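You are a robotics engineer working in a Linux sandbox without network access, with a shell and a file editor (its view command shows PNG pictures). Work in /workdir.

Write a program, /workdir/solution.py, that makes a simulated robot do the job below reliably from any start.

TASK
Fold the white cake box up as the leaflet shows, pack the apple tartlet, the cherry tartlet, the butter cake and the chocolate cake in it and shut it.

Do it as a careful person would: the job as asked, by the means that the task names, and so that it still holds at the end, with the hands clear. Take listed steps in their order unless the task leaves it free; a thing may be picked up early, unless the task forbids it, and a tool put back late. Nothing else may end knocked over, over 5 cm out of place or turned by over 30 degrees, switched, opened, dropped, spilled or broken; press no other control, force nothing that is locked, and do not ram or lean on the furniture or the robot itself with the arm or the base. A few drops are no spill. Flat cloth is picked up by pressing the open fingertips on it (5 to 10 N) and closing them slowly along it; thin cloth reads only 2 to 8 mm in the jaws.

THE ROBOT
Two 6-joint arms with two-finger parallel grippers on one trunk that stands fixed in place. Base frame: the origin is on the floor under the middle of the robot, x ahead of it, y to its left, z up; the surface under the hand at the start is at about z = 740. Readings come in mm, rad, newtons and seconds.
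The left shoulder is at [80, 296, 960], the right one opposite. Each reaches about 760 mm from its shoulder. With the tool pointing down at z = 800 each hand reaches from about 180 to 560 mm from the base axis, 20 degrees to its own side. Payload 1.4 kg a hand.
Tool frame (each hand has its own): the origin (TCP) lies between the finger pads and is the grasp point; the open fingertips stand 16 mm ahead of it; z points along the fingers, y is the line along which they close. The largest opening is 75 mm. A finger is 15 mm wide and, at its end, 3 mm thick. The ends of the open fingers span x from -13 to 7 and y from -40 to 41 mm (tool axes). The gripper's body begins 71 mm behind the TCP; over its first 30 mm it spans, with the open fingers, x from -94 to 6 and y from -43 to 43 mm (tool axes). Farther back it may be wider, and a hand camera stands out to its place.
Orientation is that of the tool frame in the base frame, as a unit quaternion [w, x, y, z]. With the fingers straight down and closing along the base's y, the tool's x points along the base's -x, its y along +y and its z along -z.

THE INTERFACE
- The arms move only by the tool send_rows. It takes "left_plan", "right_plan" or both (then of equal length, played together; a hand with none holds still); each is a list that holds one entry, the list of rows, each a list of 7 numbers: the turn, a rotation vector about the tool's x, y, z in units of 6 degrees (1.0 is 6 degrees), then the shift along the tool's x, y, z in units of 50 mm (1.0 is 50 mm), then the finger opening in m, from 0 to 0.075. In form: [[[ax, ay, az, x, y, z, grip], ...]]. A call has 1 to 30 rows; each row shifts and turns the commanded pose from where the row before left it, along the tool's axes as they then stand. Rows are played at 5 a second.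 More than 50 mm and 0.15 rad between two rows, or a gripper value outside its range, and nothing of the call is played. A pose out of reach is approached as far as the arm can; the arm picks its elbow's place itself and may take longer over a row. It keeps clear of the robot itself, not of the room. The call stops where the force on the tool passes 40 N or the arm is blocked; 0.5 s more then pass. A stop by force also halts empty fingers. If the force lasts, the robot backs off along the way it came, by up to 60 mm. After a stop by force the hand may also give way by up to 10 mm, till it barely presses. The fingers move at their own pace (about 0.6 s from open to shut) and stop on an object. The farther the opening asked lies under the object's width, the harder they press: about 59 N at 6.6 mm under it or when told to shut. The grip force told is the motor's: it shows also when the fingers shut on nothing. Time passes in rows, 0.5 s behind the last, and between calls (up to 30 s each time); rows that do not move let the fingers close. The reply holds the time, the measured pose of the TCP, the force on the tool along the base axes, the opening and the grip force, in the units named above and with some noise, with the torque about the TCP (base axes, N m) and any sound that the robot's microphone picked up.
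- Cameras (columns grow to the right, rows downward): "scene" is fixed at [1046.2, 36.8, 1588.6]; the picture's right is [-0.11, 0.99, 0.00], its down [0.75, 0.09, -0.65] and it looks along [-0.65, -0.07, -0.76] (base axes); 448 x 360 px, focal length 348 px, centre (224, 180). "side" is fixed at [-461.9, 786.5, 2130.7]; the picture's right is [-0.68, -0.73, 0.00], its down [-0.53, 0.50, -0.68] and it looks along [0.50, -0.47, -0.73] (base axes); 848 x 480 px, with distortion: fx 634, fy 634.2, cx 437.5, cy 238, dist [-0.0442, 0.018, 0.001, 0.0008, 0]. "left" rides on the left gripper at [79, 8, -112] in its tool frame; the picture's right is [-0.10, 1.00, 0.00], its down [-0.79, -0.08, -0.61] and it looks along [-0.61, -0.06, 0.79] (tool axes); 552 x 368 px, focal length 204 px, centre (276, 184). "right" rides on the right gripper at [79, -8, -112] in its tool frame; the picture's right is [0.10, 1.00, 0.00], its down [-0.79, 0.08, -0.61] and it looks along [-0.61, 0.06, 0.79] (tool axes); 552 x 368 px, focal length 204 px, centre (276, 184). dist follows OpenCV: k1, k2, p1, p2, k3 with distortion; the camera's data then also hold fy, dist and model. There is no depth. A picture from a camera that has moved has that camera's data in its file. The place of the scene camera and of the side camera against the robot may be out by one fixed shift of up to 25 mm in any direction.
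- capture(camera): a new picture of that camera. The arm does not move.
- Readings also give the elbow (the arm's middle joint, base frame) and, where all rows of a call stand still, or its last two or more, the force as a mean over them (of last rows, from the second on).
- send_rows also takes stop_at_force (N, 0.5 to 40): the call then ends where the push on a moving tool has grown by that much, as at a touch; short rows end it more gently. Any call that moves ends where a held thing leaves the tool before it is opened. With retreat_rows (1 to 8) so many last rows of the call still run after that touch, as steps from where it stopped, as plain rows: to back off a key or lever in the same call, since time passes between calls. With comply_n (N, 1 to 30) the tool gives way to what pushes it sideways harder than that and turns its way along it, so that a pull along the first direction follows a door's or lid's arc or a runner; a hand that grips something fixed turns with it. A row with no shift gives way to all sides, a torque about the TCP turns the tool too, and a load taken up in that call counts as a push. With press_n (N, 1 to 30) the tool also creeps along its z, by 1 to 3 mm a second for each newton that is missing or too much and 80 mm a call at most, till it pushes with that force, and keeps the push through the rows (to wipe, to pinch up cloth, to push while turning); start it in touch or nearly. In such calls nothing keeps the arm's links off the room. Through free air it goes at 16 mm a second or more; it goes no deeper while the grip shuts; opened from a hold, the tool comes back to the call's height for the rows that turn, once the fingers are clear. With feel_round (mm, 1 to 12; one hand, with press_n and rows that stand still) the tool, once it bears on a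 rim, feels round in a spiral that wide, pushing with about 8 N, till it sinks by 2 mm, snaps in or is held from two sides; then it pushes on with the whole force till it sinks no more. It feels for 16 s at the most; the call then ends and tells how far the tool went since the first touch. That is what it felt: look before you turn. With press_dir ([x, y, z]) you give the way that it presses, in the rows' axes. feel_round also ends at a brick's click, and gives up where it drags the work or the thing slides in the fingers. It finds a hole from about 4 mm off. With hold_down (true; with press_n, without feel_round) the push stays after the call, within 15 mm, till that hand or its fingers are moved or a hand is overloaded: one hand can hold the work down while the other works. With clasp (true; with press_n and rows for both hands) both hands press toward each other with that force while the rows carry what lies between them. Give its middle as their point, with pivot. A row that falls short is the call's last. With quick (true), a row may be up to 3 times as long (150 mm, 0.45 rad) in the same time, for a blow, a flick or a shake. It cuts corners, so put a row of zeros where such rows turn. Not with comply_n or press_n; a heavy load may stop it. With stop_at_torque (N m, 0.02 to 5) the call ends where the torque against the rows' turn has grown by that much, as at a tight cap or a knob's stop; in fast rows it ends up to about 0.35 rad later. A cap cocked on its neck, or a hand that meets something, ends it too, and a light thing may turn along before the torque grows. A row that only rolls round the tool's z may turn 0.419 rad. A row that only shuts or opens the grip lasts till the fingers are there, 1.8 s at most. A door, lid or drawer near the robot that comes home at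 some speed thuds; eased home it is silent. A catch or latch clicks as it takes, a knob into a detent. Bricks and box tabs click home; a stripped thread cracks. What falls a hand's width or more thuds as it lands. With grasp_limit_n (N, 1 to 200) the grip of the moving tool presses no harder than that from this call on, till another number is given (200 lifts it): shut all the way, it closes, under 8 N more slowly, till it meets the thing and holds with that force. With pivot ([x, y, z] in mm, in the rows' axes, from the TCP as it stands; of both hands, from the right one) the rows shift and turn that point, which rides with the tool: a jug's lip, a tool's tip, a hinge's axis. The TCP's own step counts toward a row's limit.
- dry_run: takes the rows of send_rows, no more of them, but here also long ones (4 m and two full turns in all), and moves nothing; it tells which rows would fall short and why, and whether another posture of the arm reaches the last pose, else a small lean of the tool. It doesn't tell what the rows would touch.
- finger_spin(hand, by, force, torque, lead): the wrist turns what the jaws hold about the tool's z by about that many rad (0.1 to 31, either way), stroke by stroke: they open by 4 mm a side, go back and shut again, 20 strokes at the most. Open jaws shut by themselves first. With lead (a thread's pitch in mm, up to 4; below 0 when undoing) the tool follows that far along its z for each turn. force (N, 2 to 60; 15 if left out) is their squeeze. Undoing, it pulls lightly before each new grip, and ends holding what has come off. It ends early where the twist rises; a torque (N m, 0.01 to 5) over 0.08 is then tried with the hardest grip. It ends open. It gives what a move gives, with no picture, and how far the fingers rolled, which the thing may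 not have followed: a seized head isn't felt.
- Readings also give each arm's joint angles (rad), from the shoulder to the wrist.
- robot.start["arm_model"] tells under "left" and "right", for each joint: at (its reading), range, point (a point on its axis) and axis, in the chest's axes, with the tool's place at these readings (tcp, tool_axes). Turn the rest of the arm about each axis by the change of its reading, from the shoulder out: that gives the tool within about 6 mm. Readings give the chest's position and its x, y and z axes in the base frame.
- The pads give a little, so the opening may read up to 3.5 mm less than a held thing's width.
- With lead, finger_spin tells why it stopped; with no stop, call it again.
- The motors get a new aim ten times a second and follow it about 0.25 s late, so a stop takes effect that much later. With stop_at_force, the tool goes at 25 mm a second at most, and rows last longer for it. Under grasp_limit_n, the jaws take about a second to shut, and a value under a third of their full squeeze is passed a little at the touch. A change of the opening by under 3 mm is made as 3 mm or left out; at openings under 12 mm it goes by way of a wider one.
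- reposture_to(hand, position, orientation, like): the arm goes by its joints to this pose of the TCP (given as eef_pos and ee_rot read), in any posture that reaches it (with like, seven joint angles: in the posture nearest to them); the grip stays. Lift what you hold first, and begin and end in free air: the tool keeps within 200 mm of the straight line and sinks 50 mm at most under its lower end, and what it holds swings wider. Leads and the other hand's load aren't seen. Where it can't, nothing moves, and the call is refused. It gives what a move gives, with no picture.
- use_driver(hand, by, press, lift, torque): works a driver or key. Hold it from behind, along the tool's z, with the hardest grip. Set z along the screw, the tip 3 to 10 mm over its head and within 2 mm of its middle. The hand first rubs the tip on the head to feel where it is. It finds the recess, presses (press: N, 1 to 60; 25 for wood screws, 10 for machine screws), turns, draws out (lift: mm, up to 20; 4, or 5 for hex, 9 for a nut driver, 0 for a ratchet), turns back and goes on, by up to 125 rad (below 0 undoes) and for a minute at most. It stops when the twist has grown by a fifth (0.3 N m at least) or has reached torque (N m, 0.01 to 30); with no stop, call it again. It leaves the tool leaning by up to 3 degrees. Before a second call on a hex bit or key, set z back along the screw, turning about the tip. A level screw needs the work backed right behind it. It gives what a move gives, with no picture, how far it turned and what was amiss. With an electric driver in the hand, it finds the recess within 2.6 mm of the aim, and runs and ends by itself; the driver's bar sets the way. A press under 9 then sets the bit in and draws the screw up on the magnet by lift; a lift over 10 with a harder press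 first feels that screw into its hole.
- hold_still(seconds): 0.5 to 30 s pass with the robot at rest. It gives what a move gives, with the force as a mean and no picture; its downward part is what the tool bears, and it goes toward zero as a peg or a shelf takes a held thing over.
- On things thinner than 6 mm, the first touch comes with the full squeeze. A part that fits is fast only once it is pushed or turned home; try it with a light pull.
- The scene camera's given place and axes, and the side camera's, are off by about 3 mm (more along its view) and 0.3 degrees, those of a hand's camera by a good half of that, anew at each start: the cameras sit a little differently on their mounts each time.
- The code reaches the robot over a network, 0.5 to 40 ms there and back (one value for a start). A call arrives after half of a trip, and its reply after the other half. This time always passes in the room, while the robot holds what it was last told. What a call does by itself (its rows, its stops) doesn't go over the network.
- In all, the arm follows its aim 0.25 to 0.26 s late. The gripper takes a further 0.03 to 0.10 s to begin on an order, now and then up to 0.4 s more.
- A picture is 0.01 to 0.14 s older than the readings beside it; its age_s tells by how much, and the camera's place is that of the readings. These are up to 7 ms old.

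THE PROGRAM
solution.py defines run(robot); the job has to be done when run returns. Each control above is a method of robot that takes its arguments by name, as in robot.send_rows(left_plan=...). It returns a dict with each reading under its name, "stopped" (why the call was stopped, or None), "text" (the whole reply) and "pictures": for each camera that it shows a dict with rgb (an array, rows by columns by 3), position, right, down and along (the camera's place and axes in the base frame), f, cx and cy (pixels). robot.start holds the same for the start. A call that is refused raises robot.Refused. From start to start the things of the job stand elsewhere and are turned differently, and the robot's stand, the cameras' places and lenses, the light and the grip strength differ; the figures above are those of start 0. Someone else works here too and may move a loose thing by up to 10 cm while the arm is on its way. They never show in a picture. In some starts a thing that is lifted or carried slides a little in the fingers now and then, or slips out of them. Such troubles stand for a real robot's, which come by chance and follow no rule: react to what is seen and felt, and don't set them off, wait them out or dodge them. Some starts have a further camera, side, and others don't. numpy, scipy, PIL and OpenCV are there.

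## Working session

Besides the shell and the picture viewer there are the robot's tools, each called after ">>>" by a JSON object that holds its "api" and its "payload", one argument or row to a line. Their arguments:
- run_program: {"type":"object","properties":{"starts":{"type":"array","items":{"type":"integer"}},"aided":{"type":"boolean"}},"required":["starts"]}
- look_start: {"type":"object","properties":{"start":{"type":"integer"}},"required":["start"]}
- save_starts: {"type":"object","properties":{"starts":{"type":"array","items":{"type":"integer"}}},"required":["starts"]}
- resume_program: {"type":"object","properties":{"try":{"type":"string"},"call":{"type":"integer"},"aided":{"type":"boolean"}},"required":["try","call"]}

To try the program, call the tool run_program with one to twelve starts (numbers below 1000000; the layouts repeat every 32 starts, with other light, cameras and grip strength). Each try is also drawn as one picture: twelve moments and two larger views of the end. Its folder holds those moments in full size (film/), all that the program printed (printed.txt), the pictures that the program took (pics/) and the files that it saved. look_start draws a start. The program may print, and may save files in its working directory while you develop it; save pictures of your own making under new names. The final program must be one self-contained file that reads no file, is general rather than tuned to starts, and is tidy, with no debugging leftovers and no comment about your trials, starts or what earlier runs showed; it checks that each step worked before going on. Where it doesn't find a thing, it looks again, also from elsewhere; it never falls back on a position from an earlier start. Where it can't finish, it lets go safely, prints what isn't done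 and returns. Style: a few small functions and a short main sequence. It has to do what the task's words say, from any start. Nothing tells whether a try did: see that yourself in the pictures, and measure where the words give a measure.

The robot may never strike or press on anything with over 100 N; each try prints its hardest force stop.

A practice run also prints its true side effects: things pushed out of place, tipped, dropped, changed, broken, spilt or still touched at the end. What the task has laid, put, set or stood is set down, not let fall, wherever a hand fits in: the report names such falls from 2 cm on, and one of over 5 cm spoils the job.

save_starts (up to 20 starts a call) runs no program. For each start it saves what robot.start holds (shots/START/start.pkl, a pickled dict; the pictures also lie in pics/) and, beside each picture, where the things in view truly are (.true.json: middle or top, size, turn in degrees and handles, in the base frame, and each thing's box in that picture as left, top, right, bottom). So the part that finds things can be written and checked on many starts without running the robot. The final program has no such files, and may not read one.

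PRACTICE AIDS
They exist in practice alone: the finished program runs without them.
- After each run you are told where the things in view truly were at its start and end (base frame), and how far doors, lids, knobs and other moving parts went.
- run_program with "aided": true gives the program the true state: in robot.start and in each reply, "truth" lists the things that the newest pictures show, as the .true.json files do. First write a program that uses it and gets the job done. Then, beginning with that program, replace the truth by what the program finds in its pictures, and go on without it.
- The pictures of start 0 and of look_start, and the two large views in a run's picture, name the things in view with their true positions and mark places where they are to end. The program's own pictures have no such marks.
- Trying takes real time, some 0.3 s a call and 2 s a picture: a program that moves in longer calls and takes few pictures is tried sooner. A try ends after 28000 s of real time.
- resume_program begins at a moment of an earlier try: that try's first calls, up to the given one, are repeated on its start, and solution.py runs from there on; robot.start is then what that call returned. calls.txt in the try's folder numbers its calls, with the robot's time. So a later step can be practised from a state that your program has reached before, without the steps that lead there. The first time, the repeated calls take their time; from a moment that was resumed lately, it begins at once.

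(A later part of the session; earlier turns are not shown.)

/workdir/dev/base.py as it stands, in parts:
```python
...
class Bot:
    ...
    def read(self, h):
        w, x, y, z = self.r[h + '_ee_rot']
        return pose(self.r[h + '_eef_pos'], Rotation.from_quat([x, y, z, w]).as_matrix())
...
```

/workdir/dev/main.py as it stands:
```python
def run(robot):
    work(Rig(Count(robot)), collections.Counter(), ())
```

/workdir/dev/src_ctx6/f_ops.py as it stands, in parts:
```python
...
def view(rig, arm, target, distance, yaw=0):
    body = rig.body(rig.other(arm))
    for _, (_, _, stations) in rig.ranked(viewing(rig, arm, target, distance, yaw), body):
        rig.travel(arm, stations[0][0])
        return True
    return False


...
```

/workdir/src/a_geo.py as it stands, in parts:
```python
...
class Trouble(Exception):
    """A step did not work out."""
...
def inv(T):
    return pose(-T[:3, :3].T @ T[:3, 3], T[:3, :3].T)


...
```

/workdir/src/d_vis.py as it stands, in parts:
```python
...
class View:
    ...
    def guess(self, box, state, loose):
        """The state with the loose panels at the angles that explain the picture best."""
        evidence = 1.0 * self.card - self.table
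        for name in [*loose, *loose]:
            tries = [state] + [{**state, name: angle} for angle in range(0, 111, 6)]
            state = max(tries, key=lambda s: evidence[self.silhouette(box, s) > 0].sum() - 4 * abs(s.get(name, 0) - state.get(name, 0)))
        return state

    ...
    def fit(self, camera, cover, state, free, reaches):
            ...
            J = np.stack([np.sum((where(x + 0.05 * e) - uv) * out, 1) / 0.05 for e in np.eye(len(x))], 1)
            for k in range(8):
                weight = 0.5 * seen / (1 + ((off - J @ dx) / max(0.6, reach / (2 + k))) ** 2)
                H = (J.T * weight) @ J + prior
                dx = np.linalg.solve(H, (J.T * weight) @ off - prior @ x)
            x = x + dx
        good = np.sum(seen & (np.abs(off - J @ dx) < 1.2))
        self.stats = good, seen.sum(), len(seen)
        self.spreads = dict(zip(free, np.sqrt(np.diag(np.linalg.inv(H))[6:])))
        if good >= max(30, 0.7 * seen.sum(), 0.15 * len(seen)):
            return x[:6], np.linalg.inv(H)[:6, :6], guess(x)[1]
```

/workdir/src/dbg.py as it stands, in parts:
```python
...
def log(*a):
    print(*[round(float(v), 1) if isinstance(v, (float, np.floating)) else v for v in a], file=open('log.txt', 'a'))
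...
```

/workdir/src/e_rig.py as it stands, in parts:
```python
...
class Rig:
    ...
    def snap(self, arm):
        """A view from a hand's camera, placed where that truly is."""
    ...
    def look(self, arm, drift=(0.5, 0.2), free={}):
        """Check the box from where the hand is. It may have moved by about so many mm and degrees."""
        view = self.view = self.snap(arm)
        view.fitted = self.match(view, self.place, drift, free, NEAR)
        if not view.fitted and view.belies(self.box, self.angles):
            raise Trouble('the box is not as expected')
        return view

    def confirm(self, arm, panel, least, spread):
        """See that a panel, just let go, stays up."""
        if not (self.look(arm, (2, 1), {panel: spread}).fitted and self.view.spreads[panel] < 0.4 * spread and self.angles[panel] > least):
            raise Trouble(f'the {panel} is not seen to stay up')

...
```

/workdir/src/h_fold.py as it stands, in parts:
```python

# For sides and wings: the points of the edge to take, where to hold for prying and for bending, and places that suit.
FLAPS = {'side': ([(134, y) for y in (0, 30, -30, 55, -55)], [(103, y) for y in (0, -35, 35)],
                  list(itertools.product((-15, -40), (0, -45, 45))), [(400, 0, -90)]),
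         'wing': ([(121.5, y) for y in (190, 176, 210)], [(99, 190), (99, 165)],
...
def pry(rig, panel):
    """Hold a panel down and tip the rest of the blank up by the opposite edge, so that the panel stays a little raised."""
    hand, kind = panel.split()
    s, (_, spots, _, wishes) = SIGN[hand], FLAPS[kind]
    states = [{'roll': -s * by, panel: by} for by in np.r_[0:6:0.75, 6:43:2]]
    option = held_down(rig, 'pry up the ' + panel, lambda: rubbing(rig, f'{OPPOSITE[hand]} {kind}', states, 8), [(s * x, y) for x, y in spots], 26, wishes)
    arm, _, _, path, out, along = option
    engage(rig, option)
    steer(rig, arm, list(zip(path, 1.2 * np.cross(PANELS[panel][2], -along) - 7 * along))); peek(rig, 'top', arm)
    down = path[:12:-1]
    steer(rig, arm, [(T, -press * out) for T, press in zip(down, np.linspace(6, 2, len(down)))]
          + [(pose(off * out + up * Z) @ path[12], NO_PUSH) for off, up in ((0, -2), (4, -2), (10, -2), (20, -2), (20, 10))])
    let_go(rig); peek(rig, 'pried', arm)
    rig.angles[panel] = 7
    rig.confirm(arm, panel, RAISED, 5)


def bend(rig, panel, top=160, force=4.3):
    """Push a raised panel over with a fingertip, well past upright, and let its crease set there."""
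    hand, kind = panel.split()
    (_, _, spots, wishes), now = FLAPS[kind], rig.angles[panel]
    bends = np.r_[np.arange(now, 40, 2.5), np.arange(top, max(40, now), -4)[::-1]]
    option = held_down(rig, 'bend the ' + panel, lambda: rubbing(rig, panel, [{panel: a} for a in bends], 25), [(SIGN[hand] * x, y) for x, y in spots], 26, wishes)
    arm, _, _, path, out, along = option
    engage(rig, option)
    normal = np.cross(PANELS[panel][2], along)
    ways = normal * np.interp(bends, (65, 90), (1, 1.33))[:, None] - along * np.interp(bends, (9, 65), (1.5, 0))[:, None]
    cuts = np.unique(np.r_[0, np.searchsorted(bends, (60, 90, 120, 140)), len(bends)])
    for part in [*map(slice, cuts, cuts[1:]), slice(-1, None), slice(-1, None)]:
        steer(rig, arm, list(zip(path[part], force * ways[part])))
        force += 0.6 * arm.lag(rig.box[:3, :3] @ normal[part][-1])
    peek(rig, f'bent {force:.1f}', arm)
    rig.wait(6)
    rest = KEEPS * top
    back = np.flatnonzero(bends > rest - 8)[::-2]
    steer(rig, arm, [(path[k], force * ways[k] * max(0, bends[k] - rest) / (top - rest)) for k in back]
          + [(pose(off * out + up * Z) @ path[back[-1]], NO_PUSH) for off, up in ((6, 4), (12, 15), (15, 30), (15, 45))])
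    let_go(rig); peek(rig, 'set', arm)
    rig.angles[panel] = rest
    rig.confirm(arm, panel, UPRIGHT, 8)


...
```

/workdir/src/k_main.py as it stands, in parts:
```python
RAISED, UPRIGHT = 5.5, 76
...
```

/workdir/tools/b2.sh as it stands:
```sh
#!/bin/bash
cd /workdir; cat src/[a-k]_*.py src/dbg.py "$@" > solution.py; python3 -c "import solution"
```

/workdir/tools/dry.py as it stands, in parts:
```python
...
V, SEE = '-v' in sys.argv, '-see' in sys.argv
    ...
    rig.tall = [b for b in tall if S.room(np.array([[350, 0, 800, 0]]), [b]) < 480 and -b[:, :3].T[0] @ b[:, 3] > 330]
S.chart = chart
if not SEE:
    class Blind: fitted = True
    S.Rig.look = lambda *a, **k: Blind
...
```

```bash
cd /workdir && python3 - <<'E'
p='src/e_rig.py'; s=open(p).read()
s=s.replace('''        if not (self.look(arm, (2, 1), {panel: spread}).fitted and self.view.spreads[panel] < 0.4 * spread and self.angles[panel] > least):
''','''        view = self.look(arm, (2, 1), {panel: spread}); log('plan confirm', panel, view.fitted, getattr(view, 'stats', 0), getattr(view, 'spreads', 0), self.angles[panel]); cv2.imwrite('/tmp/confirm.png', view.pic['rgb'][..., ::-1])
        if not (view.fitted and view.spreads[panel] < 0.4 * spread and self.angles[panel] > least):
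''').replace("view = self.view = self.snap(arm)","view = self.snap(arm)")
open(p,'w').write(s)
E
tools/b2.sh dev/main.py;  python3 tools/dry.py -v -see 20 | cut -c1-200; cp /tmp/confirm.png view/out.png
```

```text
20: TROUBLE the right side is not seen to stay up @4 after confirm right side True at [ 401.   37. -104.] sim 154s cpu 4s moves 0
    plan pry up the right side ('left', 0.0) ('right', np.float64(0.0)) @2
    plan confirm right side True (np.int64(283), np.int64(284), 284) {'right side': np.float64(0.9085873078714666)} 7 @3
    plan pry up the left side ('right', 0.0) ('left', np.float64(0.0)) @3
    plan confirm left side True (np.int64(281), np.int64(281), 282) {'left side': np.float64(0.9289371102357817)} 7 @3
    plan bend the right side ('right', 1.0) ('left', np.float64(2.3)) @3
    plan confirm right side True (np.int64(283), np.int64(288), 288) {'right side': np.float64(6.570098499600968)} 96 @4
    TROUBLE the right side is not seen to stay up @4
```

View /workdir/view/out.png

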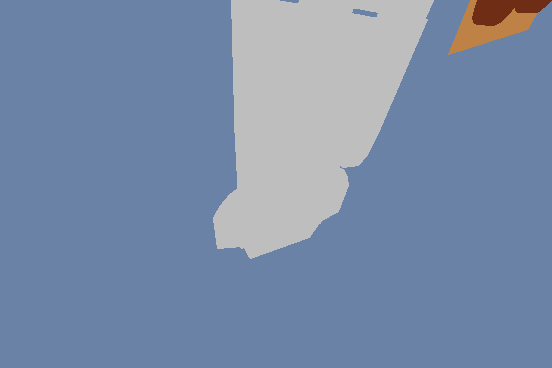

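```bash
cd /workdir && python3 - <<'E'
p='src/e_rig.py'; s=open(p).read()
a=s.index("        view = self.look(arm, (2, 1), {panel: spread}); log("); b=s.index("            raise Trouble(f'the {panel} is not seen to stay up')")
s=s[:a]+'''        view = self.look(arm, (2, 1), {panel: spread})
        if not view.fitted or min(self.angles[panel], view.guess(self.box, self.angles, [panel])[panel]) < least:
'''+s[b:]
open(p,'w').write(s)
p='src/d_vis.py'; s=open(p).read()
s=s.replace("        self.spreads = dict(zip(free, np.sqrt(np.diag(np.linalg.inv(H))[6:])))\n","")
open(p,'w').write(s)
p='src/h_fold.py'; s=open(p).read()
s=s.replace("    rig.angles[panel] = 7\n    rig.confirm(arm, panel, RAISED, 5)","    rig.angles[panel] = PRIED\n    rig.confirm(arm, panel, RAISED, 6)")
s=s.replace("    rig.angles[panel] = rest\n","    rig.angles[panel] = 88\n")
s=s.replace("\n\n# For sides and wings","\n\nPRIED = 5\n# For sides and wings",1)
open(p,'w').write(s)
p='tools/dry.py'; s=open(p).read()
s=s.replace("{7: 9}","{S.PRIED: 10}")
s=s.replace("S.chart = chart\n","S.chart = chart\nif SEE: S.PRIED = 10\n")
open(p,'w').write(s)
E
tools/b2.sh dev/main.py;  python3 tools/dry.py -see 20 13 | cut -c1-200
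```

```text
20: ok sim 1012s cpu 22s moves 6
13: ok sim 1007s cpu 20s moves 5
```

>>> {"api": "run_program", "payload": {
  "starts": [20,13,26,5],
  "aided": true
}}

```text
start 20: the program ran to its end; ended at 1197 s after 599 calls; force stops 1, the hardest at 40 N; side effects: none; picture: runs/046_start20/film.png
truly, at the start (base frame, mm): white cake box middle [403.0, 38.0, 741.0], turned -104.0 degrees; apple tartlet middle [360.0, 291.0, 757.0], turned 1.0 degrees; white cake box inside top [405.0, 38.0, 743.0], turned -104.0 degrees; cherry tartlet middle [359.0, 377.0, 757.0], turned 41.0 degrees; butter cake middle [294.0, -331.0, 757.0], turned -6.0 degrees; chocolate cake middle [380.0, -324.0, 757.0], turned 34.0 degrees; white cake box right side middle [377.0, -69.0, 741.0], turned to 0.0 degrees (shut 90.0, open 0.0); white cake box right front ear middle [280.0, -44.0, 741.0], turned to -0.0 degrees (shut 90.0, open 0.0); white cake box left front ear middle [333.0, 169.0, 741.0], turned to -0.0 degrees (shut 90.0, open 0.0); white cake box right back ear middle [471.0, -92.0, 741.0], turned to 0.0 degrees (shut 90.0, open 0.0); white cake box front wall middle [308.0, 62.0, 741.0], turned to -0.0 degrees (shut 90.0, open 0.0); white cake box wall top middle [282.0, 68.0, 741.0], turned to -0.0 degrees (shut 90.0, open 0.0); white cake box inner wall middle [257.0, 75.0, 741.0], turned to 0.0 degrees (shut 90.0, open 0.0); white cake box left side middle [430.0, 145.0, 741.0], turned to 0.0 degrees (shut 90.0, open 0.0); white cake box back wall middle [498.0, 15.0, 741.0], turned to -0.0 degrees (shut 90.0, open 0.0); tartlet board middle [359.0, 334.0, 744.0], turned 1.0 degrees
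truly, at the end (base frame, mm): white cake box middle [474.0, -89.0, 741.0], turned 1.0 degrees; apple tartlet middle [441.0, -109.0, 752.0], turned 98.0 degrees; white cake box inside top [474.0, -87.0, 743.0], turned 1.0 degrees; cherry tartlet middle [437.0, -54.0, 752.0], turned 114.0 degrees; butter cake middle [508.0, -53.0, 752.0], turned -14.0 degrees; chocolate cake middle [511.0, -105.0, 752.0], turned 100.0 degrees; cake board middle [337.0, -327.0, 744.0], turned -86.0 degrees; tartlet board middle [359.0, 334.0, 744.0], turned 1.0 degrees; white cake box left front ear middle [417.0, -161.0, 765.0], turned to 89.6 degrees (shut 90.0, open 0.0); white cake box lid flap middle [470.0, 107.0, 883.0], turned to 50.8 degrees (shut 90.0, open 0.0); white cake box left lid wing middle [391.0, 58.0, 821.0], turned to 97.9 degrees (shut 90.0, open 0.0); white cake box wall top middle [475.0, -160.0, 789.0], turned to 89.1 degrees (shut 90.0, open 0.0); white cake box left side middle [387.0, -90.0, 765.0], turned to 89.2 degrees (shut 90.0, open 0.0); white cake box front wall middle [475.0, -163.0, 765.0], turned to 89.4 degrees (shut 90.0, open 0.0); white cake box inner wall middle [475.0, -156.0, 765.0], turned to 90.0 degrees (shut 90.0, open 0.0); white cake box lid middle [471.0, 72.0, 809.0], turned to 40.5 degrees (shut 90.0, open 0.0)
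truly, parts that move: white cake box right side turns from 90 (shut) to 0 (open) degrees: 0 at the start, 0 to 145.6 on the way, 89.2 at the end; white cake box right front ear turns from 90 (shut) to 0 (open) degrees: -0 at the start, -26.3 to 150.8 on the way, 89.6 at the end; white cake box left front ear turns from 90 (shut) to 0 (open) degrees: -0 at the start, -30.8 to 154.3 on the way, 89.6 at the end; white cake box right back ear turns from 90 (shut) to 0 (open) degrees: 0 at the start, -26.2 to 156.2 on the way, 89.4 at the end; white cake box front wall turns from 90 (shut) to 0 (open) degrees: -0 at the start, -2.6 to 90.6 on the way, 89.4 at the end; white cake box wall top turns from 90 (shut) to 0 (open) degrees: -0 at the start, -0.2 to 97.2 on the way, 89.1 at the end; white cake box inner wall turns from 90 (shut) to 0 (open) degrees: 0 at the start, 0 to 108.2 on the way, 90 at the end; white cake box left side turns from 90 (shut) to 0 (open) degrees: 0 at the start, 0 to 147.4 on the way, 89.2 at the end
Not done: fold flap flap
Not done: shut lid

start 13: the program ran to its end; ended at 634 s after 264 calls; force stops 0; side effects: none; picture: runs/046_start13/film.png
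truly, at the start (base frame, mm): white cake box middle [464.0, 5.0, 741.0], turned -60.0 degrees; apple tartlet middle [501.0, 350.0, 757.0], turned 68.0 degrees; white cake box inside top [465.0, 6.0, 743.0], turned -60.0 degrees; cherry tartlet middle [421.0, 383.0, 757.0], turned 108.0 degrees; butter cake middle [532.0, -303.0, 757.0], turned 75.0 degrees; chocolate cake middle [540.0, -217.0, 757.0], turned 115.0 degrees; white cake box inner wall middle [333.0, -70.0, 741.0], turned to 0.0 degrees (shut 90.0, open 0.0); white cake box wall top middle [356.0, -57.0, 741.0], turned to -0.0 degrees (shut 90.0, open 0.0); white cake box front wall middle [379.0, -44.0, 741.0], turned to -0.0 degrees (shut 90.0, open 0.0); white cake box right front ear middle [432.0, -140.0, 741.0], turned to -0.0 degrees (shut 90.0, open 0.0); white cake box left front ear middle [322.0, 51.0, 741.0], turned to -0.0 degrees (shut 90.0, open 0.0); white cake box right side middle [519.0, -90.0, 741.0], turned to 0.0 degrees (shut 90.0, open 0.0); white cake box left side middle [409.0, 101.0, 741.0], turned to 0.0 degrees (shut 90.0, open 0.0); cake board middle [536.0, -260.0, 744.0], turned -5.0 degrees; white cake box back wall middle [548.0, 54.0, 741.0], turned to -0.0 degrees (shut 90.0, open 0.0); tartlet board middle [461.0, 367.0, 744.0], turned 68.0 degrees
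truly, at the end (base frame, mm): white cake box middle [459.0, 13.0, 742.0], turned -57.0 degrees; apple tartlet middle [501.0, 350.0, 757.0], turned 68.0 degrees; white cake box inside top [460.0, 14.0, 743.0], turned -57.0 degrees; cherry tartlet middle [421.0, 383.0, 757.0], turned 108.0 degrees; butter cake middle [532.0, -303.0, 757.0], turned 75.0 degrees; chocolate cake middle [540.0, -217.0, 757.0], turned 115.0 degrees; tartlet board middle [461.0, 367.0, 744.0], turned 68.0 degrees; white cake box right front ear middle [432.0, -130.0, 756.0], turned to 0.3 degrees (shut 90.0, open 0.0); white cake box inner wall middle [332.0, -70.0, 742.0], turned to -0.0 degrees (shut 90.0, open 0.0); white cake box left side middle [399.0, 105.0, 746.0], turned to 10.3 degrees (shut 90.0, open 0.0); white cake box wall top middle [354.0, -55.0, 742.0], turned to -0.0 degrees (shut 90.0, open 0.0); white cake box left back ear middle [480.0, 157.0, 746.0], turned to 0.8 degrees (shut 90.0, open 0.0); white cake box left front ear middle [315.0, 50.0, 746.0], turned to 0.0 degrees (shut 90.0, open 0.0); cake board middle [536.0, -260.0, 744.0], turned -5.0 degrees; white cake box front wall middle [377.0, -41.0, 742.0], turned to 0.7 degrees (shut 90.0, open 0.0); white cake box left lid wing middle [566.0, 202.0, 742.0], turned to 1.4 degrees (shut 90.0, open 0.0)
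truly, parts that move: white cake box inner wall turns from 90 (shut) to 0 (open) degrees: 0 at the start, 0 to 0 on the way, -0 at the end; white cake box wall top turns from 90 (shut) to 0 (open) degrees: -0 at the start, -0 to -0 on the way, -0 at the end; white cake box front wall turns from 90 (shut) to 0 (open) degrees: -0 at the start, -0 to 4.4 on the way, 0.7 at the end; white cake box right front ear turns from 90 (shut) to 0 (open) degrees: -0 at the start, -0 to 0.3 on the way, 0.3 at the end; white cake box left front ear turns from 90 (shut) to 0 (open) degrees: -0 at the start, -0 to -0 on the way, 0 at the end; white cake box right side turns from 90 (shut) to 0 (open) degrees: 0 at the start, 0 to 72.8 on the way, 38.8 at the end; white cake box left side turns from 90 (shut) to 0 (open) degrees: 0 at the start, 0 to 33.4 on the way, 10.3 at the end; white cake box back wall turns from 90 (shut) to 0 (open) degrees: -0 at the start, -0 to 12 on the way, 0 at the end
Not done: bend right side
Not done: bend left side
Not done: tuck right front ear
Not done: tuck right back ear
Not done: tuck left front ear
Not done: tuck left back ear
Not done: tip forward front
Not done: roll over inner
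Not done: pry right wing
Not done: pry left wing
Not done: bend right wing
Not done: bend left wing
Not done: fold flap flap
Not done: pack cakes
Not done: shut lid

start 26: the program ran to its end; ended at 856 s after 401 calls; force stops 0; side effects: none; picture: runs/046_start26/film.png
truly, at the start (base frame, mm): white cake box middle [358.0, 48.0, 741.0], turned 161.0 degrees; apple tartlet middle [350.0, 440.0, 757.0], turned -156.0 degrees; white cake box inside top [358.0, 47.0, 743.0], turned 161.0 degrees; cherry tartlet middle [386.0, 361.0, 757.0], turned -116.0 degrees; butter cake middle [530.0, -313.0, 757.0], turned -178.0 degrees; chocolate cake middle [446.0, -332.0, 757.0], turned -138.0 degrees; white cake box inner wall middle [407.0, 192.0, 741.0], turned to 0.0 degrees (shut 90.0, open 0.0); white cake box wall top middle [398.0, 167.0, 741.0], turned to -0.0 degrees (shut 90.0, open 0.0); white cake box front wall middle [390.0, 141.0, 741.0], turned to -0.0 degrees (shut 90.0, open 0.0); white cake box right front ear middle [286.0, 178.0, 741.0], turned to -0.0 degrees (shut 90.0, open 0.0); white cake box left front ear middle [494.0, 108.0, 741.0], turned to -0.0 degrees (shut 90.0, open 0.0); white cake box right lid wing middle [202.0, -103.0, 741.0], turned to 0.0 degrees (shut 90.0, open 0.0); white cake box lid middle [297.0, -132.0, 741.0], turned to 0.0 degrees (shut 90.0, open 0.0); white cake box back wall middle [327.0, -44.0, 741.0], turned to -0.0 degrees (shut 90.0, open 0.0); white cake box right back ear middle [223.0, -8.0, 741.0], turned to 0.0 degrees (shut 90.0, open 0.0); tartlet board middle [368.0, 401.0, 744.0], turned -156.0 degrees
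truly, at the end (base frame, mm): white cake box middle [338.0, 29.0, 742.0], turned -170.0 degrees; apple tartlet middle [350.0, 440.0, 757.0], turned -156.0 degrees; white cake box inside top [338.0, 28.0, 743.0], turned -170.0 degrees; cherry tartlet middle [386.0, 361.0, 757.0], turned -116.0 degrees; butter cake middle [530.0, -313.0, 757.0], turned -178.0 degrees; chocolate cake middle [446.0, -332.0, 757.0], turned -138.0 degrees; white cake box right lid wing middle [273.0, -178.0, 742.0], turned to 1.2 degrees (shut 90.0, open 0.0); white cake box inner wall middle [318.0, 142.0, 781.0], turned to 53.2 degrees (shut 90.0, open 0.0); white cake box lid flap middle [386.0, -245.0, 742.0], turned to 0.3 degrees (shut 90.0, open 0.0); tartlet board middle [368.0, 401.0, 744.0], turned -156.0 degrees; white cake box wall top middle [317.0, 149.0, 757.0], turned to 44.2 degrees (shut 90.0, open 0.0); white cake box lid middle [371.0, -158.0, 741.0], turned to 0.0 degrees (shut 90.0, open 0.0); white cake box front wall middle [321.0, 125.0, 748.0], turned to 15.2 degrees (shut 90.0, open 0.0); white cake box right front ear middle [268.0, 88.0, 767.0], turned to 91.9 degrees (shut 90.0, open 0.0); white cake box left front ear middle [384.0, 109.0, 767.0], turned to 91.4 degrees (shut 90.0, open 0.0); cake board middle [488.0, -323.0, 744.0], turned 102.0 degrees
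truly, parts that move: white cake box inner wall turns from 90 (shut) to 0 (open) degrees: 0 at the start, 0 to 109 on the way, 53.2 at the end; white cake box wall top turns from 90 (shut) to 0 (open) degrees: -0 at the start, -0.1 to 97.3 on the way, 44.2 at the end; white cake box front wall turns from 90 (shut) to 0 (open) degrees: -0 at the start, -11.5 to 90.6 on the way, 15.2 at the end; white cake box right front ear turns from 90 (shut) to 0 (open) degrees: -0 at the start, -19.5 to 155.5 on the way, 91.9 at the end; white cake box left front ear turns from 90 (shut) to 0 (open) degrees: -0 at the start, -27.9 to 154.8 on the way, 91.4 at the end; white cake box right lid wing turns from 90 (shut) to 0 (open) degrees: 0 at the start, 0 to 1.3 on the way, 1.2 at the end; white cake box lid turns from 90 (shut) to 0 (open) degrees: 0 at the start, -0.1 to 3.3 on the way, 0 at the end; white cake box back wall turns from 90 (shut) to 0 (open) degrees: -0 at the start, -4.3 to 11.3 on the way, -0 at the end
Not done: roll over inner
Not done: pry right wing
Not done: pry left wing
Not done: bend right wing
Not done: bend left wing
Not done: fold flap flap
Not done: pack cakes
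Not done: shut lid

start 5: the program ran to its end; ended at 1292 s after 619 calls; force stops 0; side effects: none; picture: runs/046_start5/film.png
truly, at the start (base frame, mm): white cake box middle [402.0, 20.0, 741.0], turned -111.0 degrees; apple tartlet middle [459.0, 272.0, 757.0], turned -11.0 degrees; white cake box inside top [403.0, 20.0, 743.0], turned -111.0 degrees; cherry tartlet middle [475.0, 356.0, 757.0], turned 29.0 degrees; butter cake middle [408.0, -265.0, 757.0], turned 178.0 degrees; chocolate cake middle [323.0, -277.0, 757.0], turned -142.0 degrees; white cake box left front ear middle [348.0, 159.0, 741.0], turned to -0.0 degrees (shut 90.0, open 0.0); white cake box right side middle [362.0, -83.0, 741.0], turned to 0.0 degrees (shut 90.0, open 0.0); cake board middle [365.0, -271.0, 744.0], turned 98.0 degrees; white cake box right back ear middle [453.0, -117.0, 741.0], turned to 0.0 degrees (shut 90.0, open 0.0); white cake box left side middle [441.0, 123.0, 741.0], turned to 0.0 degrees (shut 90.0, open 0.0); white cake box front wall middle [311.0, 55.0, 741.0], turned to -0.0 degrees (shut 90.0, open 0.0); white cake box wall top middle [285.0, 65.0, 741.0], turned to -0.0 degrees (shut 90.0, open 0.0); white cake box right front ear middle [269.0, -47.0, 741.0], turned to -0.0 degrees (shut 90.0, open 0.0); white cake box inner wall middle [261.0, 74.0, 741.0], turned to 0.0 degrees (shut 90.0, open 0.0); tartlet board middle [467.0, 314.0, 744.0], turned -11.0 degrees
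truly, at the end (base frame, mm): white cake box middle [470.0, -10.0, 741.0], turned -1.0 degrees; apple tartlet middle [437.0, -35.0, 752.0], turned 106.0 degrees; white cake box inside top [470.0, -9.0, 743.0], turned -1.0 degrees; cherry tartlet middle [433.0, 27.0, 752.0], turned 108.0 degrees; butter cake middle [494.0, 16.0, 752.0], turned 21.0 degrees; chocolate cake middle [509.0, -33.0, 752.0], turned -84.0 degrees; cake board middle [365.0, -271.0, 744.0], turned 98.0 degrees; white cake box left lid wing middle [391.0, 78.0, 850.0], turned to 96.6 degrees (shut 90.0, open 0.0); tartlet board middle [467.0, 314.0, 744.0], turned -11.0 degrees; white cake box lid flap middle [471.0, 93.0, 935.0], turned to 3.2 degrees (shut 90.0, open 0.0); white cake box lid middle [471.0, 94.0, 847.0], turned to 39.9 degrees (shut 90.0, open 0.0); white cake box left front ear middle [411.0, -80.0, 766.0], turned to 89.6 degrees (shut 90.0, open 0.0); white cake box left back ear middle [410.0, 62.0, 765.0], turned to 89.7 degrees (shut 90.0, open 0.0); white cake box wall top middle [468.0, -81.0, 789.0], turned to 85.4 degrees (shut 90.0, open 0.0); white cake box back wall middle [471.0, 79.0, 760.0], turned to 50.1 degrees (shut 90.0, open 0.0); white cake box front wall middle [468.0, -85.0, 765.0], turned to 89.4 degrees (shut 90.0, open 0.0)
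truly, parts that move: white cake box left front ear turns from 90 (shut) to 0 (open) degrees: -0 at the start, -17.3 to 154.3 on the way, 89.6 at the end; white cake box right side turns from 90 (shut) to 0 (open) degrees: 0 at the start, 0 to 151.8 on the way, 89.2 at the end; white cake box right back ear turns from 90 (shut) to 0 (open) degrees: 0 at the start, -47.7 to 150.5 on the way, 88.6 at the end; white cake box left side turns from 90 (shut) to 0 (open) degrees: 0 at the start, 0 to 142.4 on the way, 89 at the end; white cake box front wall turns from 90 (shut) to 0 (open) degrees: -0 at the start, -0.1 to 90.6 on the way, 89.4 at the end; white cake box wall top turns from 90 (shut) to 0 (open) degrees: -0 at the start, -0.2 to 97.2 on the way, 85.4 at the end; white cake box right front ear turns from 90 (shut) to 0 (open) degrees: -0 at the start, -47.8 to 150.2 on the way, 89.6 at the end; white cake box inner wall turns from 90 (shut) to 0 (open) degrees: 0 at the start, 0 to 108.3 on the way, 93.7 at the end
solution.py:443: RuntimeWarning: invalid value encountered in divide
  fit = cv2.filter2D(evidence, -1, shape / shape.sum() + inner / inner.sum() - 2 * outer / outer.sum(), borderType=cv2.BORDER_CONSTANT)
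Not done: fold flap flap
Not done: shut lid
```

```bash
cd /workdir && grep -v "^  look\|^SAVED\|RESYNC" runs/046_start20/log.txt | sed -e 's/ oF \[[^]]*\]//' | cut -c1-235 | awk '/STEP fold_flap/{p=1} p' | head -70
```

```text
STEP fold_flap flap 683.5
plan move [336.   1. -92.] [380.   0. -80.]
 340 pinched off [ 1.8 -1.9 -1.4] [-0.3 -0.5 -0.5] F [ 0.7 -0.6  3.4] w 2.2 49.8 | [336.  -6. 741. -94.   0.] fro=89.4 inn=97.7 lbe=88.8 lfe=89.6 ls=88.8 rbe=92.1 rfe=89.6 rs=88.8 top=81.4
 344 moved off [ 0.5 -1.5 -3. ] [-0.4 -0.5 -0.3] F [-0.4 -0.5 -1.5] w 34.1 0.1 | [378.  -6. 742. -81.   0.] fro=89.4 inn=97.7 lbe=88.8 lfe=89.6 ls=88.8 rbe=92.1 rfe=89.6 rs=88.8 top=81.4
plan fold the flap ('left', 0.0) ('right', 0.0)
 349 pinched off [ 1.4  0.8 -3.3] [-0.2 -0.2 -0.6] F [ 0.9 -0.4  1.2] w 8.8 49.9 | [380.  -6. 742. -81.   0.] fro=90.0 inn=99.2 lbe=88.8 lfe=89.6 ls=88.8 rfe=89.6 rs=88.8 top=81.3
 351 tipped off [ 3.5 -3.8 -3.9] [-1.2 -0.3 -0.4] F [1.2 0.2 1.7] w 8.8 50.0 | [367. -10. 774. -81.  26.] fro=89.6 inn=99.4 lbe=88.8 lfe=89.6 ls=88.8 rfe=89.6 rs=88.8 top=81.1
   carried [371.5  -5.3 -79.8] 27.0
 357 pinched off [ 1.3  1.  -0.1] [0.3 0.  0.1] F [-0.6 -1.   0.7] w 2.2 49.8 | [367. -10. 774. -81.  27.] fro=89.6 inn=99.4 lfe=89.6 ls=88.8 lw=98.0 rfe=89.6 rs=88.8 top=81.1
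 359 upright off [ 0.3 -1.8 -3.1] [-0.4 -0.  -0.2] F [0.4 2.4 0. ] w 2.2 50.4 | [372.  -8. 742. -81.   0.] fla=-3.7 fro=90.2 inn=99.2 lfe=89.7 ls=88.9 lw=98.0 lid=10.5 rfe=89.7 rs=88.9 top=81.3
 363 bent off [-2.1  4.  -3. ] [-0.5  0.1  0.9] F [0.3 2.  1.1] w 2.2 50.2 | [372.  -8. 741. -80.   0.] fla=93.0 fro=90.0 inn=99.2 lfe=89.6 ls=88.9 lw=98.0 lid=4.6 rfe=89.6 rs=88.9 top=81.3
 367 free off [-0.5 -1.7 -5.7] [-0.6  0.2  0. ] F [0.  1.9 0.1] w 34.1 0.0 | [372.  -8. 741. -80.   0.] fla=52.7 fro=90.3 inn=99.2 lfe=89.8 ls=88.9 lw=98.0 rfe=89.8 rs=88.9 top=81.3
survey [368.1  -2.8 -80.3] [372.  -8. 741. -80.   0.] low 2 tall 5
STEP pack cakes 795.9
cakes seen (0.55, array([349., 303.])) (0.51, array([345., 384.])) (0.73, array([ 296., -327.])) (0.88, array([ 379., -320.]))
plan pack the cakes
plan pack left [349. 303. 766.] [-35. -28.  21.] lean 0.0
  cake off [ 1.5 -1.5  0. ]
 400 round off [1.5 5.1 2.5] [ 0.3 -0.1 -0.4] F [-0.5 -1.   1.2] w 74.8 0.0 | [372.  -8. 741. -80.   0.] bac=40.3 inn=98.2 lbe=89.0 lfe=89.6 ls=88.9 lw=98.0 rfe=89.6 rs=88.9
 402 gripped off [0.7 3.3 0.1] [ 0.3 -0.1 -0.4] F [1.4 0.9 1.8] w 46.4 3.2 | [372.  -8. 741. -80.   0.] bac=40.3 inn=98.2 lbe=89.0 lfe=89.6 ls=88.9 lw=98.0 rfe=89.6 rs=88.9
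 404 lifted off [1.8 5.4 1.9] [ 0.6 -0.2 -0.5] F [ 1.3  0.3 -1.9] w 46.4 2.4 | [372.  -8. 741. -80.   0.] bac=40.3 lbe=89.0 lfe=89.6 ls=88.9 lw=98.0 rfe=89.6 rs=88.9 top=80.8
 407 over off [1.2 3.1 3.1] [ 0.3 -0.6 -0.2] F [-1.7 -0.5 -0.6] w 46.4 2.9 | [372.  -8. 741. -80.   0.] bac=40.3 fro=89.5 inn=98.2 lbe=89.0 lfe=89.6 ls=88.9 rbe=92.0 rfe=89.6 rs=88.9 top=80.8
 409 set off [2.2 4.4 3.8] [ 0.3 -0.5 -0.4] F [-0.4  0.5  0.5] w 46.4 2.8 | [372.  -8. 741. -80.   0.] bac=40.3 fro=89.5 inn=98.2 lbe=89.0 lfe=89.6 ls=88.9 rbe=92.0 rfe=89.6 rs=88.9 top=80.8
 411 left off [1.5 3.4 3.4] [ 0.2 -0.4 -0.1] F [-0.5  0.9 -0.8] w 60.5 0.0 | [372.  -8. 741. -80.   0.] bac=40.3 fro=89.5 inn=98.2 lbe=89.0 lfe=89.6 ls=88.9 rbe=92.0 rfe=89.6 rs=88.9 top=80.8
   cakes [('appl', array([-32., -22.,  12.]), 0), ('cher', array([-381.,   54.,   17.]), 0), ('butt', array([ 305., -133.,   17.]), 0), ('choc', array([313., -47.,  17.]), 0)]
plan pack left [345. 384. 766.] [-35.  31.  21.] lean 10.0
  cake off [3.  1.5 0. ]
 417 round off [1.7 3.7 1.9] [ 0.1 -0.  -0.2] F [-0.2  0.5  0.6] w 75.0 0.1 | [372.  -8. 741. -80.   0.] fro=89.5 inn=98.2 lbe=89.0 ls=88.9 lw=98.0 rfe=89.6 rs=88.9 top=80.8
 419 gripped off [0.6 3.  0.6] [ 0.3  0.  -0.2] F [ 1.8 -0.3  2.7] w 45.3 3.4 | [372.  -8. 741. -80.   0.] fro=89.5 inn=98.2 lbe=89.0 ls=88.9 lw=98.0 rfe=89.6 rs=88.9 top=80.8
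 421 lifted off [1.1 5.2 0.8] [ 0.3  0.  -0.3] F [-0.  -0.6 -1.7] w 45.3 3.7 | [372.  -8. 741. -80.   0.] fro=89.5 inn=98.2 lbe=89.0 ls=88.9 lw=98.0 rfe=89.6 rs=88.9 top=80.8
 424 over off [1.1 6.2 4. ] [ 0.6 -0.2 -0.1] F [-2.1 -2.  -0.3] w 45.3 3.3 | [372.  -8. 741. -80.   0.] bac=40.3 fro=89.5 inn=98.2 lbe=89.0 lfe=89.6 ls=88.9 lw=98.0 rbe=92.0 top=80.8
 426 set off [0.4 3.9 2.6] [ 0.5 -0.2 -0.1] F [ 0.6  1.4 -0.5] w 45.3 3.5 | [372.  -8. 741. -80.   0.] bac=40.3 fro=89.5 inn=98.2 lbe=89.0 lfe=89.6 ls=88.9 rbe=92.0 rfe=89.6 rs=88.9 top=80.8
 428 left off [2.3 5.4 1.6] [ 0.4  0.  -0.2] F [ 0.8 -0.7 -1.1] w 60.3 0.1 | [372.  -8. 741. -80.   0.] bac=40.3 fro=89.5 inn=98.2 lbe=89.0 lfe=89.6 ls=88.9 lw=98.0 rbe=92.0 top=80.8
   cakes [('appl', array([-32., -22.,  12.]), 0), ('cher', array([-36.,  34.,  12.]), 0), ('butt', array([ 305., -133.,   17.]), 0), ('choc', array([313., -47.,  17.]), 0)]
plan pack right [ 296. -327.  766.] [35. 31. 21.] lean 20.0
  cake off [-3. -9.  0.]
  cake off [1.5 3.  0. ]
 436 round off [-5.4  0.3 -2.1] [-0.2  0.4 -0.5] F [1.6 0.  0.4] w 75.0 0.1 | [372.  -8. 741. -80.   0.] fro=89.5 inn=98.2 lfe=89.6 ls=88.9 lw=98.0 rfe=89.6 rs=88.9 top=80.8
 438 gripped off [-5.4 -0.4 -2.8] [-0.   0.5 -0.3] F [-0.1 -0.5  0.4] w 44.9 3.2 | [372.  -8. 741. -80.   0.] fro=89.5 inn=98.2 lfe=89.6 ls=88.9 lw=98.0 rfe=89.6 rs=88.9 top=80.8
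 440 lifted off [-3.8  2.1  0.5] [ 0.5  0.2 -0.3] F [ 0.3 -0.2 -0.5] w 44.9 3.2 | [372.  -8. 741. -80.   0.] fro=89.5 inn=98.2 lfe=89.6 ls=88.9 lw=98.0 rfe=89.6 rs=88.9 top=80.8
 443 over off [0.2 0.4 0.3] [ 0.3  0.  -0.3] F [ 2.1 -2.  -1.4] w 44.9 2.7 | [372.  -8. 741. -80.   0.] bac=40.3 fro=89.5 inn=98.2 lbe=89.0 ls=88.9 rbe=92.0 rfe=89.6 rs=88.9 rw=99.0 top=80.8
 445 set off [-0.8  1.1  1.3] [ 0.3 -0.  -0.3] F [-0.4  1.8 -0.1] w 44.9 3.2 | [372.  -8. 741. -80.   0.] bac=40.3 fro=89.5 inn=98.2 lbe=89.0 lfe=89.6 ls=88.9 rbe=92.0 rfe=89.6 rs=88.9 top=80.8
 447 left off [-0.9  2.2 -0.9] [-0.  -0.2 -0.3] F [ 1.  -1.3 -1.4] w 59.8 0.1 | [372.  -8. 741. -80.   0.] bac=40.3 fro=89.5 inn=98.2 lbe=89.0 ls=88.9 rbe=92.0 rfe=89.6 rs=88.9 rw=99.0 top=80.8
   cakes [('appl', array([-32., -22.,  12.]), 0), ('cher', array([-36.,  34.,  12.]), 0), ('butt', array([35., 32., 12.]), 0), ('choc', array([313., -47.,  17.]), 0)]
plan pack right [ 379. -320.  766.] [ 35. -28.  21.] lean 10.0
  cake off [-3.  0.  0.]
 452 round off [-2.5  1.  -1. ] [0.3 0.2 0. ] F [-0.8 -0.5  0.2] w 74.8 0.1 | [372.  -8. 741. -80.   0.] fro=89.5 inn=98.2 lfe=89.6 ls=88.9 rbe=92.0 rfe=89.6 rs=88.9 top=80.8
 454 gripped off [-2.3  0.1 -2. ] [0.1 0.2 0. ] F [-0.2 -0.2  2.1] w 44.7 2.8 | [372.  -8. 741. -80.   0.] fro=89.5 inn=98.2 lfe=89.6 ls=88.9 rbe=92.0 rfe=89.6 rs=88.9 top=80.8
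 456 lifted off [-1.7  0.6 -0.8] [0.2 0.2 0.1] F [-0.  -0.7 -1.6] w 44.7 3.0 | [372.  -8. 741. -80.   0.] inn=98.2 lfe=89.6 ls=88.9 rbe=92.0 rfe=89.6 rs=88.9 rw=99.0 top=80.8
 459 over off [-0.   1.5 -0.4] [ 0.3 -0.1 -0.1] F [ 1.5 -1.1 -0.2] w 44.7 3.3 | [372.  -8. 741. -80.   0.] bac=40.3 fro=89.5 inn=98.2 lbe=89.0 lfe=89.6 ls=88.9 rbe=92.0 rfe=89.6 rs=88.9 top=80.8
 461 set off [ 0.   1.6 -0.1] [ 0.5  0.  -0.2] F [0.3 0.5 0.4] w 44.7 3.4 | [372.  -8. 741. -80.   0.] bac=40.3 fro=89.5 inn=98.2 lbe=89.0 lfe=89.6 ls=88.9 rbe=92.0 rfe=89.6 rs=88.9 top=80.8
 463 left off [-0.8  1.7  0.1] [ 0.5 -0.  -0.3] F [-0.1  0.1 -1. ] w 59.6 0.0 | [372.  -8. 741. -80.   0.] bac=40.3 fro=89.5 inn=98.2 lbe=89.0 lfe=89.6 ls=88.9 rbe=92.0 rfe=89.6 rs=88.9 top=80.8
   cakes [('appl', array([-32., -22.,  12.]), 0), ('cher', array([-36.,  34.,  12.]), 0), ('butt', array([35., 32., 12.]), 0), ('choc', array([ 37., -21.,  12.]), 0)]
cakes seen (0.66, array([354., -44.])) (0.76, array([405., -32.])) (0.59, array([342.,  23.])) (0.59, array([394.,  40.]))
STEP shut lid 945.4
plan move [369.  -2. -80.] [460.   0.   0.]
 479 pinched off [0.3 1.6 0.3] [ 0.4 -0.2 -0.2] F [0.9 0.3 1.3] w 2.2 50.0 | [372.  -6. 742. -81.   0.] bac=40.2 fro=89.5 inn=98.2 lbe=89.0 lfe=89.6 ls=88.7 rbe=92.0 rfe=89.6 rs=88.9 top=80.8
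 483 moved off [ 1.1  1.8 -0.7] [0.2 0.1 0.3] F [ 1.3  1.1 -1.1] w 34.1 0.0 | [462.   0. 741.  -1.   0.] bac=40.2 fro=89.5 inn=98.2 lbe=89.0 lfe=89.8 ls=88.6 lw=98.0 rfe=89.6 rs=88.9 top=80.8
plan shut the lid ('left', 0.0) ('right', 0.0)
 487 holding off [-0.2 -1.1 -0.9] [-0.5  0.3 -0.4] F [-0.2 -0.6 12.2] w 0.0 36.3 | [462.   0. 741.  -1.   0.] bac=40.2 fro=89.7 inn=98.2 lbe=89.0 lfe=90.1 ls=88.7 rbe=92.0 rfe=89.6 rs=88.9 top=80.8
 497 over 5.8 off [ 2.  -0.8 15.9] [-1.5  0.7  0.1] F [0.1 4.8 9.5] w 68.6 0.1 | [462.   0. 741.  -1.   0.] bac=90.6 fla=52.5 fro=90.5 inn=98.1 lbe=91.5 lfe=90.8 lid=45.1 rbe=92.1 rfe=90.1 top=80.9
 501 touch off [ 1.  -0.5  1.2] [ 0.1 -0.3 -0.1] F [-0.1  0.8  0. ] w 0.0 36.7 | [462.  -1. 741.  -1.   0.] bac=90.6 fla=52.5 fro=89.5 inn=98.1 lbe=91.9 lw=98.0 lid=45.2 rs=88.9 rw=98.9 top=81.0
 503 flap off [-2.3 -2.  -2.9] [-0.6  0.3  0. ] F [-0.7 -0.5  0.7] w 0.0 35.9 | [462.  -4. 741.  -1.   0.] bac=90.6 fla=52.5 fro=89.5 inn=98.1 lbe=91.8 lfe=89.6 lw=98.0 lid=44.1 rw=98.9 top=81.0
 505 flap off [-2.3  3.8 -5.1] [-0.3  0.4  0.2] F [ 0.2 -0.3  0.4] w 0.0 36.3 | [462.  -4. 741.  -1.   0.] bac=90.6 fla=52.5 fro=89.5 inn=98.1 lbe=91.8 lfe=89.6 lw=98.0 lid=44.2 rw=98.9 top=81.0
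 507 flap off [-3.5  9.3 -2.2] [0.8 0.1 0.8] F [ 0.1 -0.4  1.4] w 0.0 36.0 | [462.  -5. 741.  -1.   0.] bac=90.6 fla=52.5 fro=89.5 inn=98.1 lbe=91.8 lfe=89.6 lw=98.0 lid=44.6 rw=98.9 top=81.0
 509 flap off [-4.3  7.3  0.5] [1.2 0.4 0.6] F [-1.4 -3.3  1. ] w 0.0 36.4 | [462.  -5. 741.  -1.   0.] bac=90.6 fla=53.3 fro=89.5 inn=98.1 lbe=91.8 lfe=89.6 lw=98.0 lid=44.7 rw=98.9 top=81.0
 511 flap off [-4.   7.1  0.6] [1.2 0.4 0.5] F [-1.7 -2.5  1.1] w 0.0 36.7 | [462.  -5. 741.  -1.   0.] bac=90.6 fla=53.4 fro=89.5 inn=98.1 lbe=91.8 lfe=89.6 lw=98.0 lid=44.7 rw=98.9 top=81.0
 513 flap off [-3.4  5.7  2.5] [0.8 0.3 0.2] F [-0.3 -3.   0.7] w 0.0 36.5 | [462.  -5. 741.  -1.   0.] bac=90.6 fla=54.0 fro=89.5 inn=98.1 lbe=91.8 lfe=89.6 lid=47.1 rfe=89.6 rw=98.9 top=81.0
 515 flap off [-3.5  3.   1. ] [0.3 0.7 0.6] F [-0.6 -2.4  0.5] w 0.0 36.0 | [462.  -5. 741.  -1.   0.] bac=90.6 fla=57.3 fro=89.5 inn=98.1 lbe=91.8 lfe=89.6 lid=51.8 rfe=89.6 rw=98.9 top=81.0
 517 flap off [-3.5  1.  -0.2] [0.2 0.7 0.5] F [-0.3 -2.6  0.6] w 0.0 36.5 | [462.  -5. 741.  -1.   0.] bac=90.6 fla=58.6 fro=89.5 inn=98.1 lbe=91.9 lfe=89.6 lid=55.1 rfe=89.6 rw=98.9 top=81.0
```

```bash
cd /workdir && for s in 20 5 26 13; do echo "== $s"; grep "^STEP\|TROUBLE\|STOP\|SHORT\|DEBUG" runs/046_start$s/log.txt | cut -c1-110 | sed 's/^STEP //' | tr '\n' ';'; echo; done
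```

```text
== 20
pry right side 54.8;pry left side 83.3;bend right side 113.6;bend left side 157.8;tuck right front ear 203.8;tuck right back ear 243.4;tuck left front ear 288.9;tuck left back ear 329.6;tip_forward front 390.7;roll_over inner 439.4;pry right wing 505.4;pry left wing 555.5;bend right wing 590.6;bend left wing 636.1;fold_flap flap 683.5;pack cakes 795.9;shut lid 945.4;shut lid 1076.7;STOP stopped in row 5 (left hand): the force on the tool passed its limit at 40 N (the readings are from after;TROUBLE an arm was stopped;STOP stopped in row 2 (left hand): the held thing left the tool; the commanded pose is now the measured one;fold_flap flap 1143.6;TROUBLE no good place for the box;TROUBLE the box is not to be seen;TROUBLE the box is not to be seen;TROUBLE the box is not to be seen;
== 5
pry right side 56.7;pry left side 85.7;bend right side 115.3;bend left side 157.4;tuck right front ear 203.4;tuck right back ear 243.1;tuck left front ear 287.6;tuck left back ear 327.2;tip_forward front 388.0;roll_over inner 437.8;pry right wing 503.8;pry left wing 552.5;bend right wing 584.8;bend left wing 631.6;fold_flap flap 679.1;pack cakes 795.1;shut lid 958.2;shut lid 1085.8;TROUBLE no good place for the box;TROUBLE the box is not to be seen;fold_flap flap 1166.8;TROUBLE no good place for the box;fold_flap flap 1213.4;TROUBLE no good place for the box;fold_flap flap 1251.1;TROUBLE no good place for the box;fold_flap flap 1292.0;TROUBLE no good place for the box;
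== 26
pry right side 56.4;pry left side 87.0;bend right side 118.2;bend left side 160.3;tuck right front ear 206.7;tuck right back ear 245.0;tuck left front ear 285.2;tuck left back ear 335.3;tip_forward front 401.4;roll_over inner 436.9;TROUBLE the tabs did not click home;roll_over inner 525.2;TROUBLE the tabs did not click home;roll_over inner 605.8;TROUBLE the tabs did not click home;roll_over inner 688.5;TROUBLE the tabs did not click home;roll_over inner 771.3;TROUBLE the tabs did not click home;
== 13
pry right side 57.0;pry left side 87.9;bend right side 124.4;TROUBLE the right side is not seen to stay up;bend right side 235.3;TROUBLE the right side is not seen to stay up;bend right side 334.3;TROUBLE the right side is not seen to stay up;bend right side 433.4;TROUBLE the right side is not seen to stay up;bend right side 534.2;TROUBLE the right side is not seen to stay up;
```

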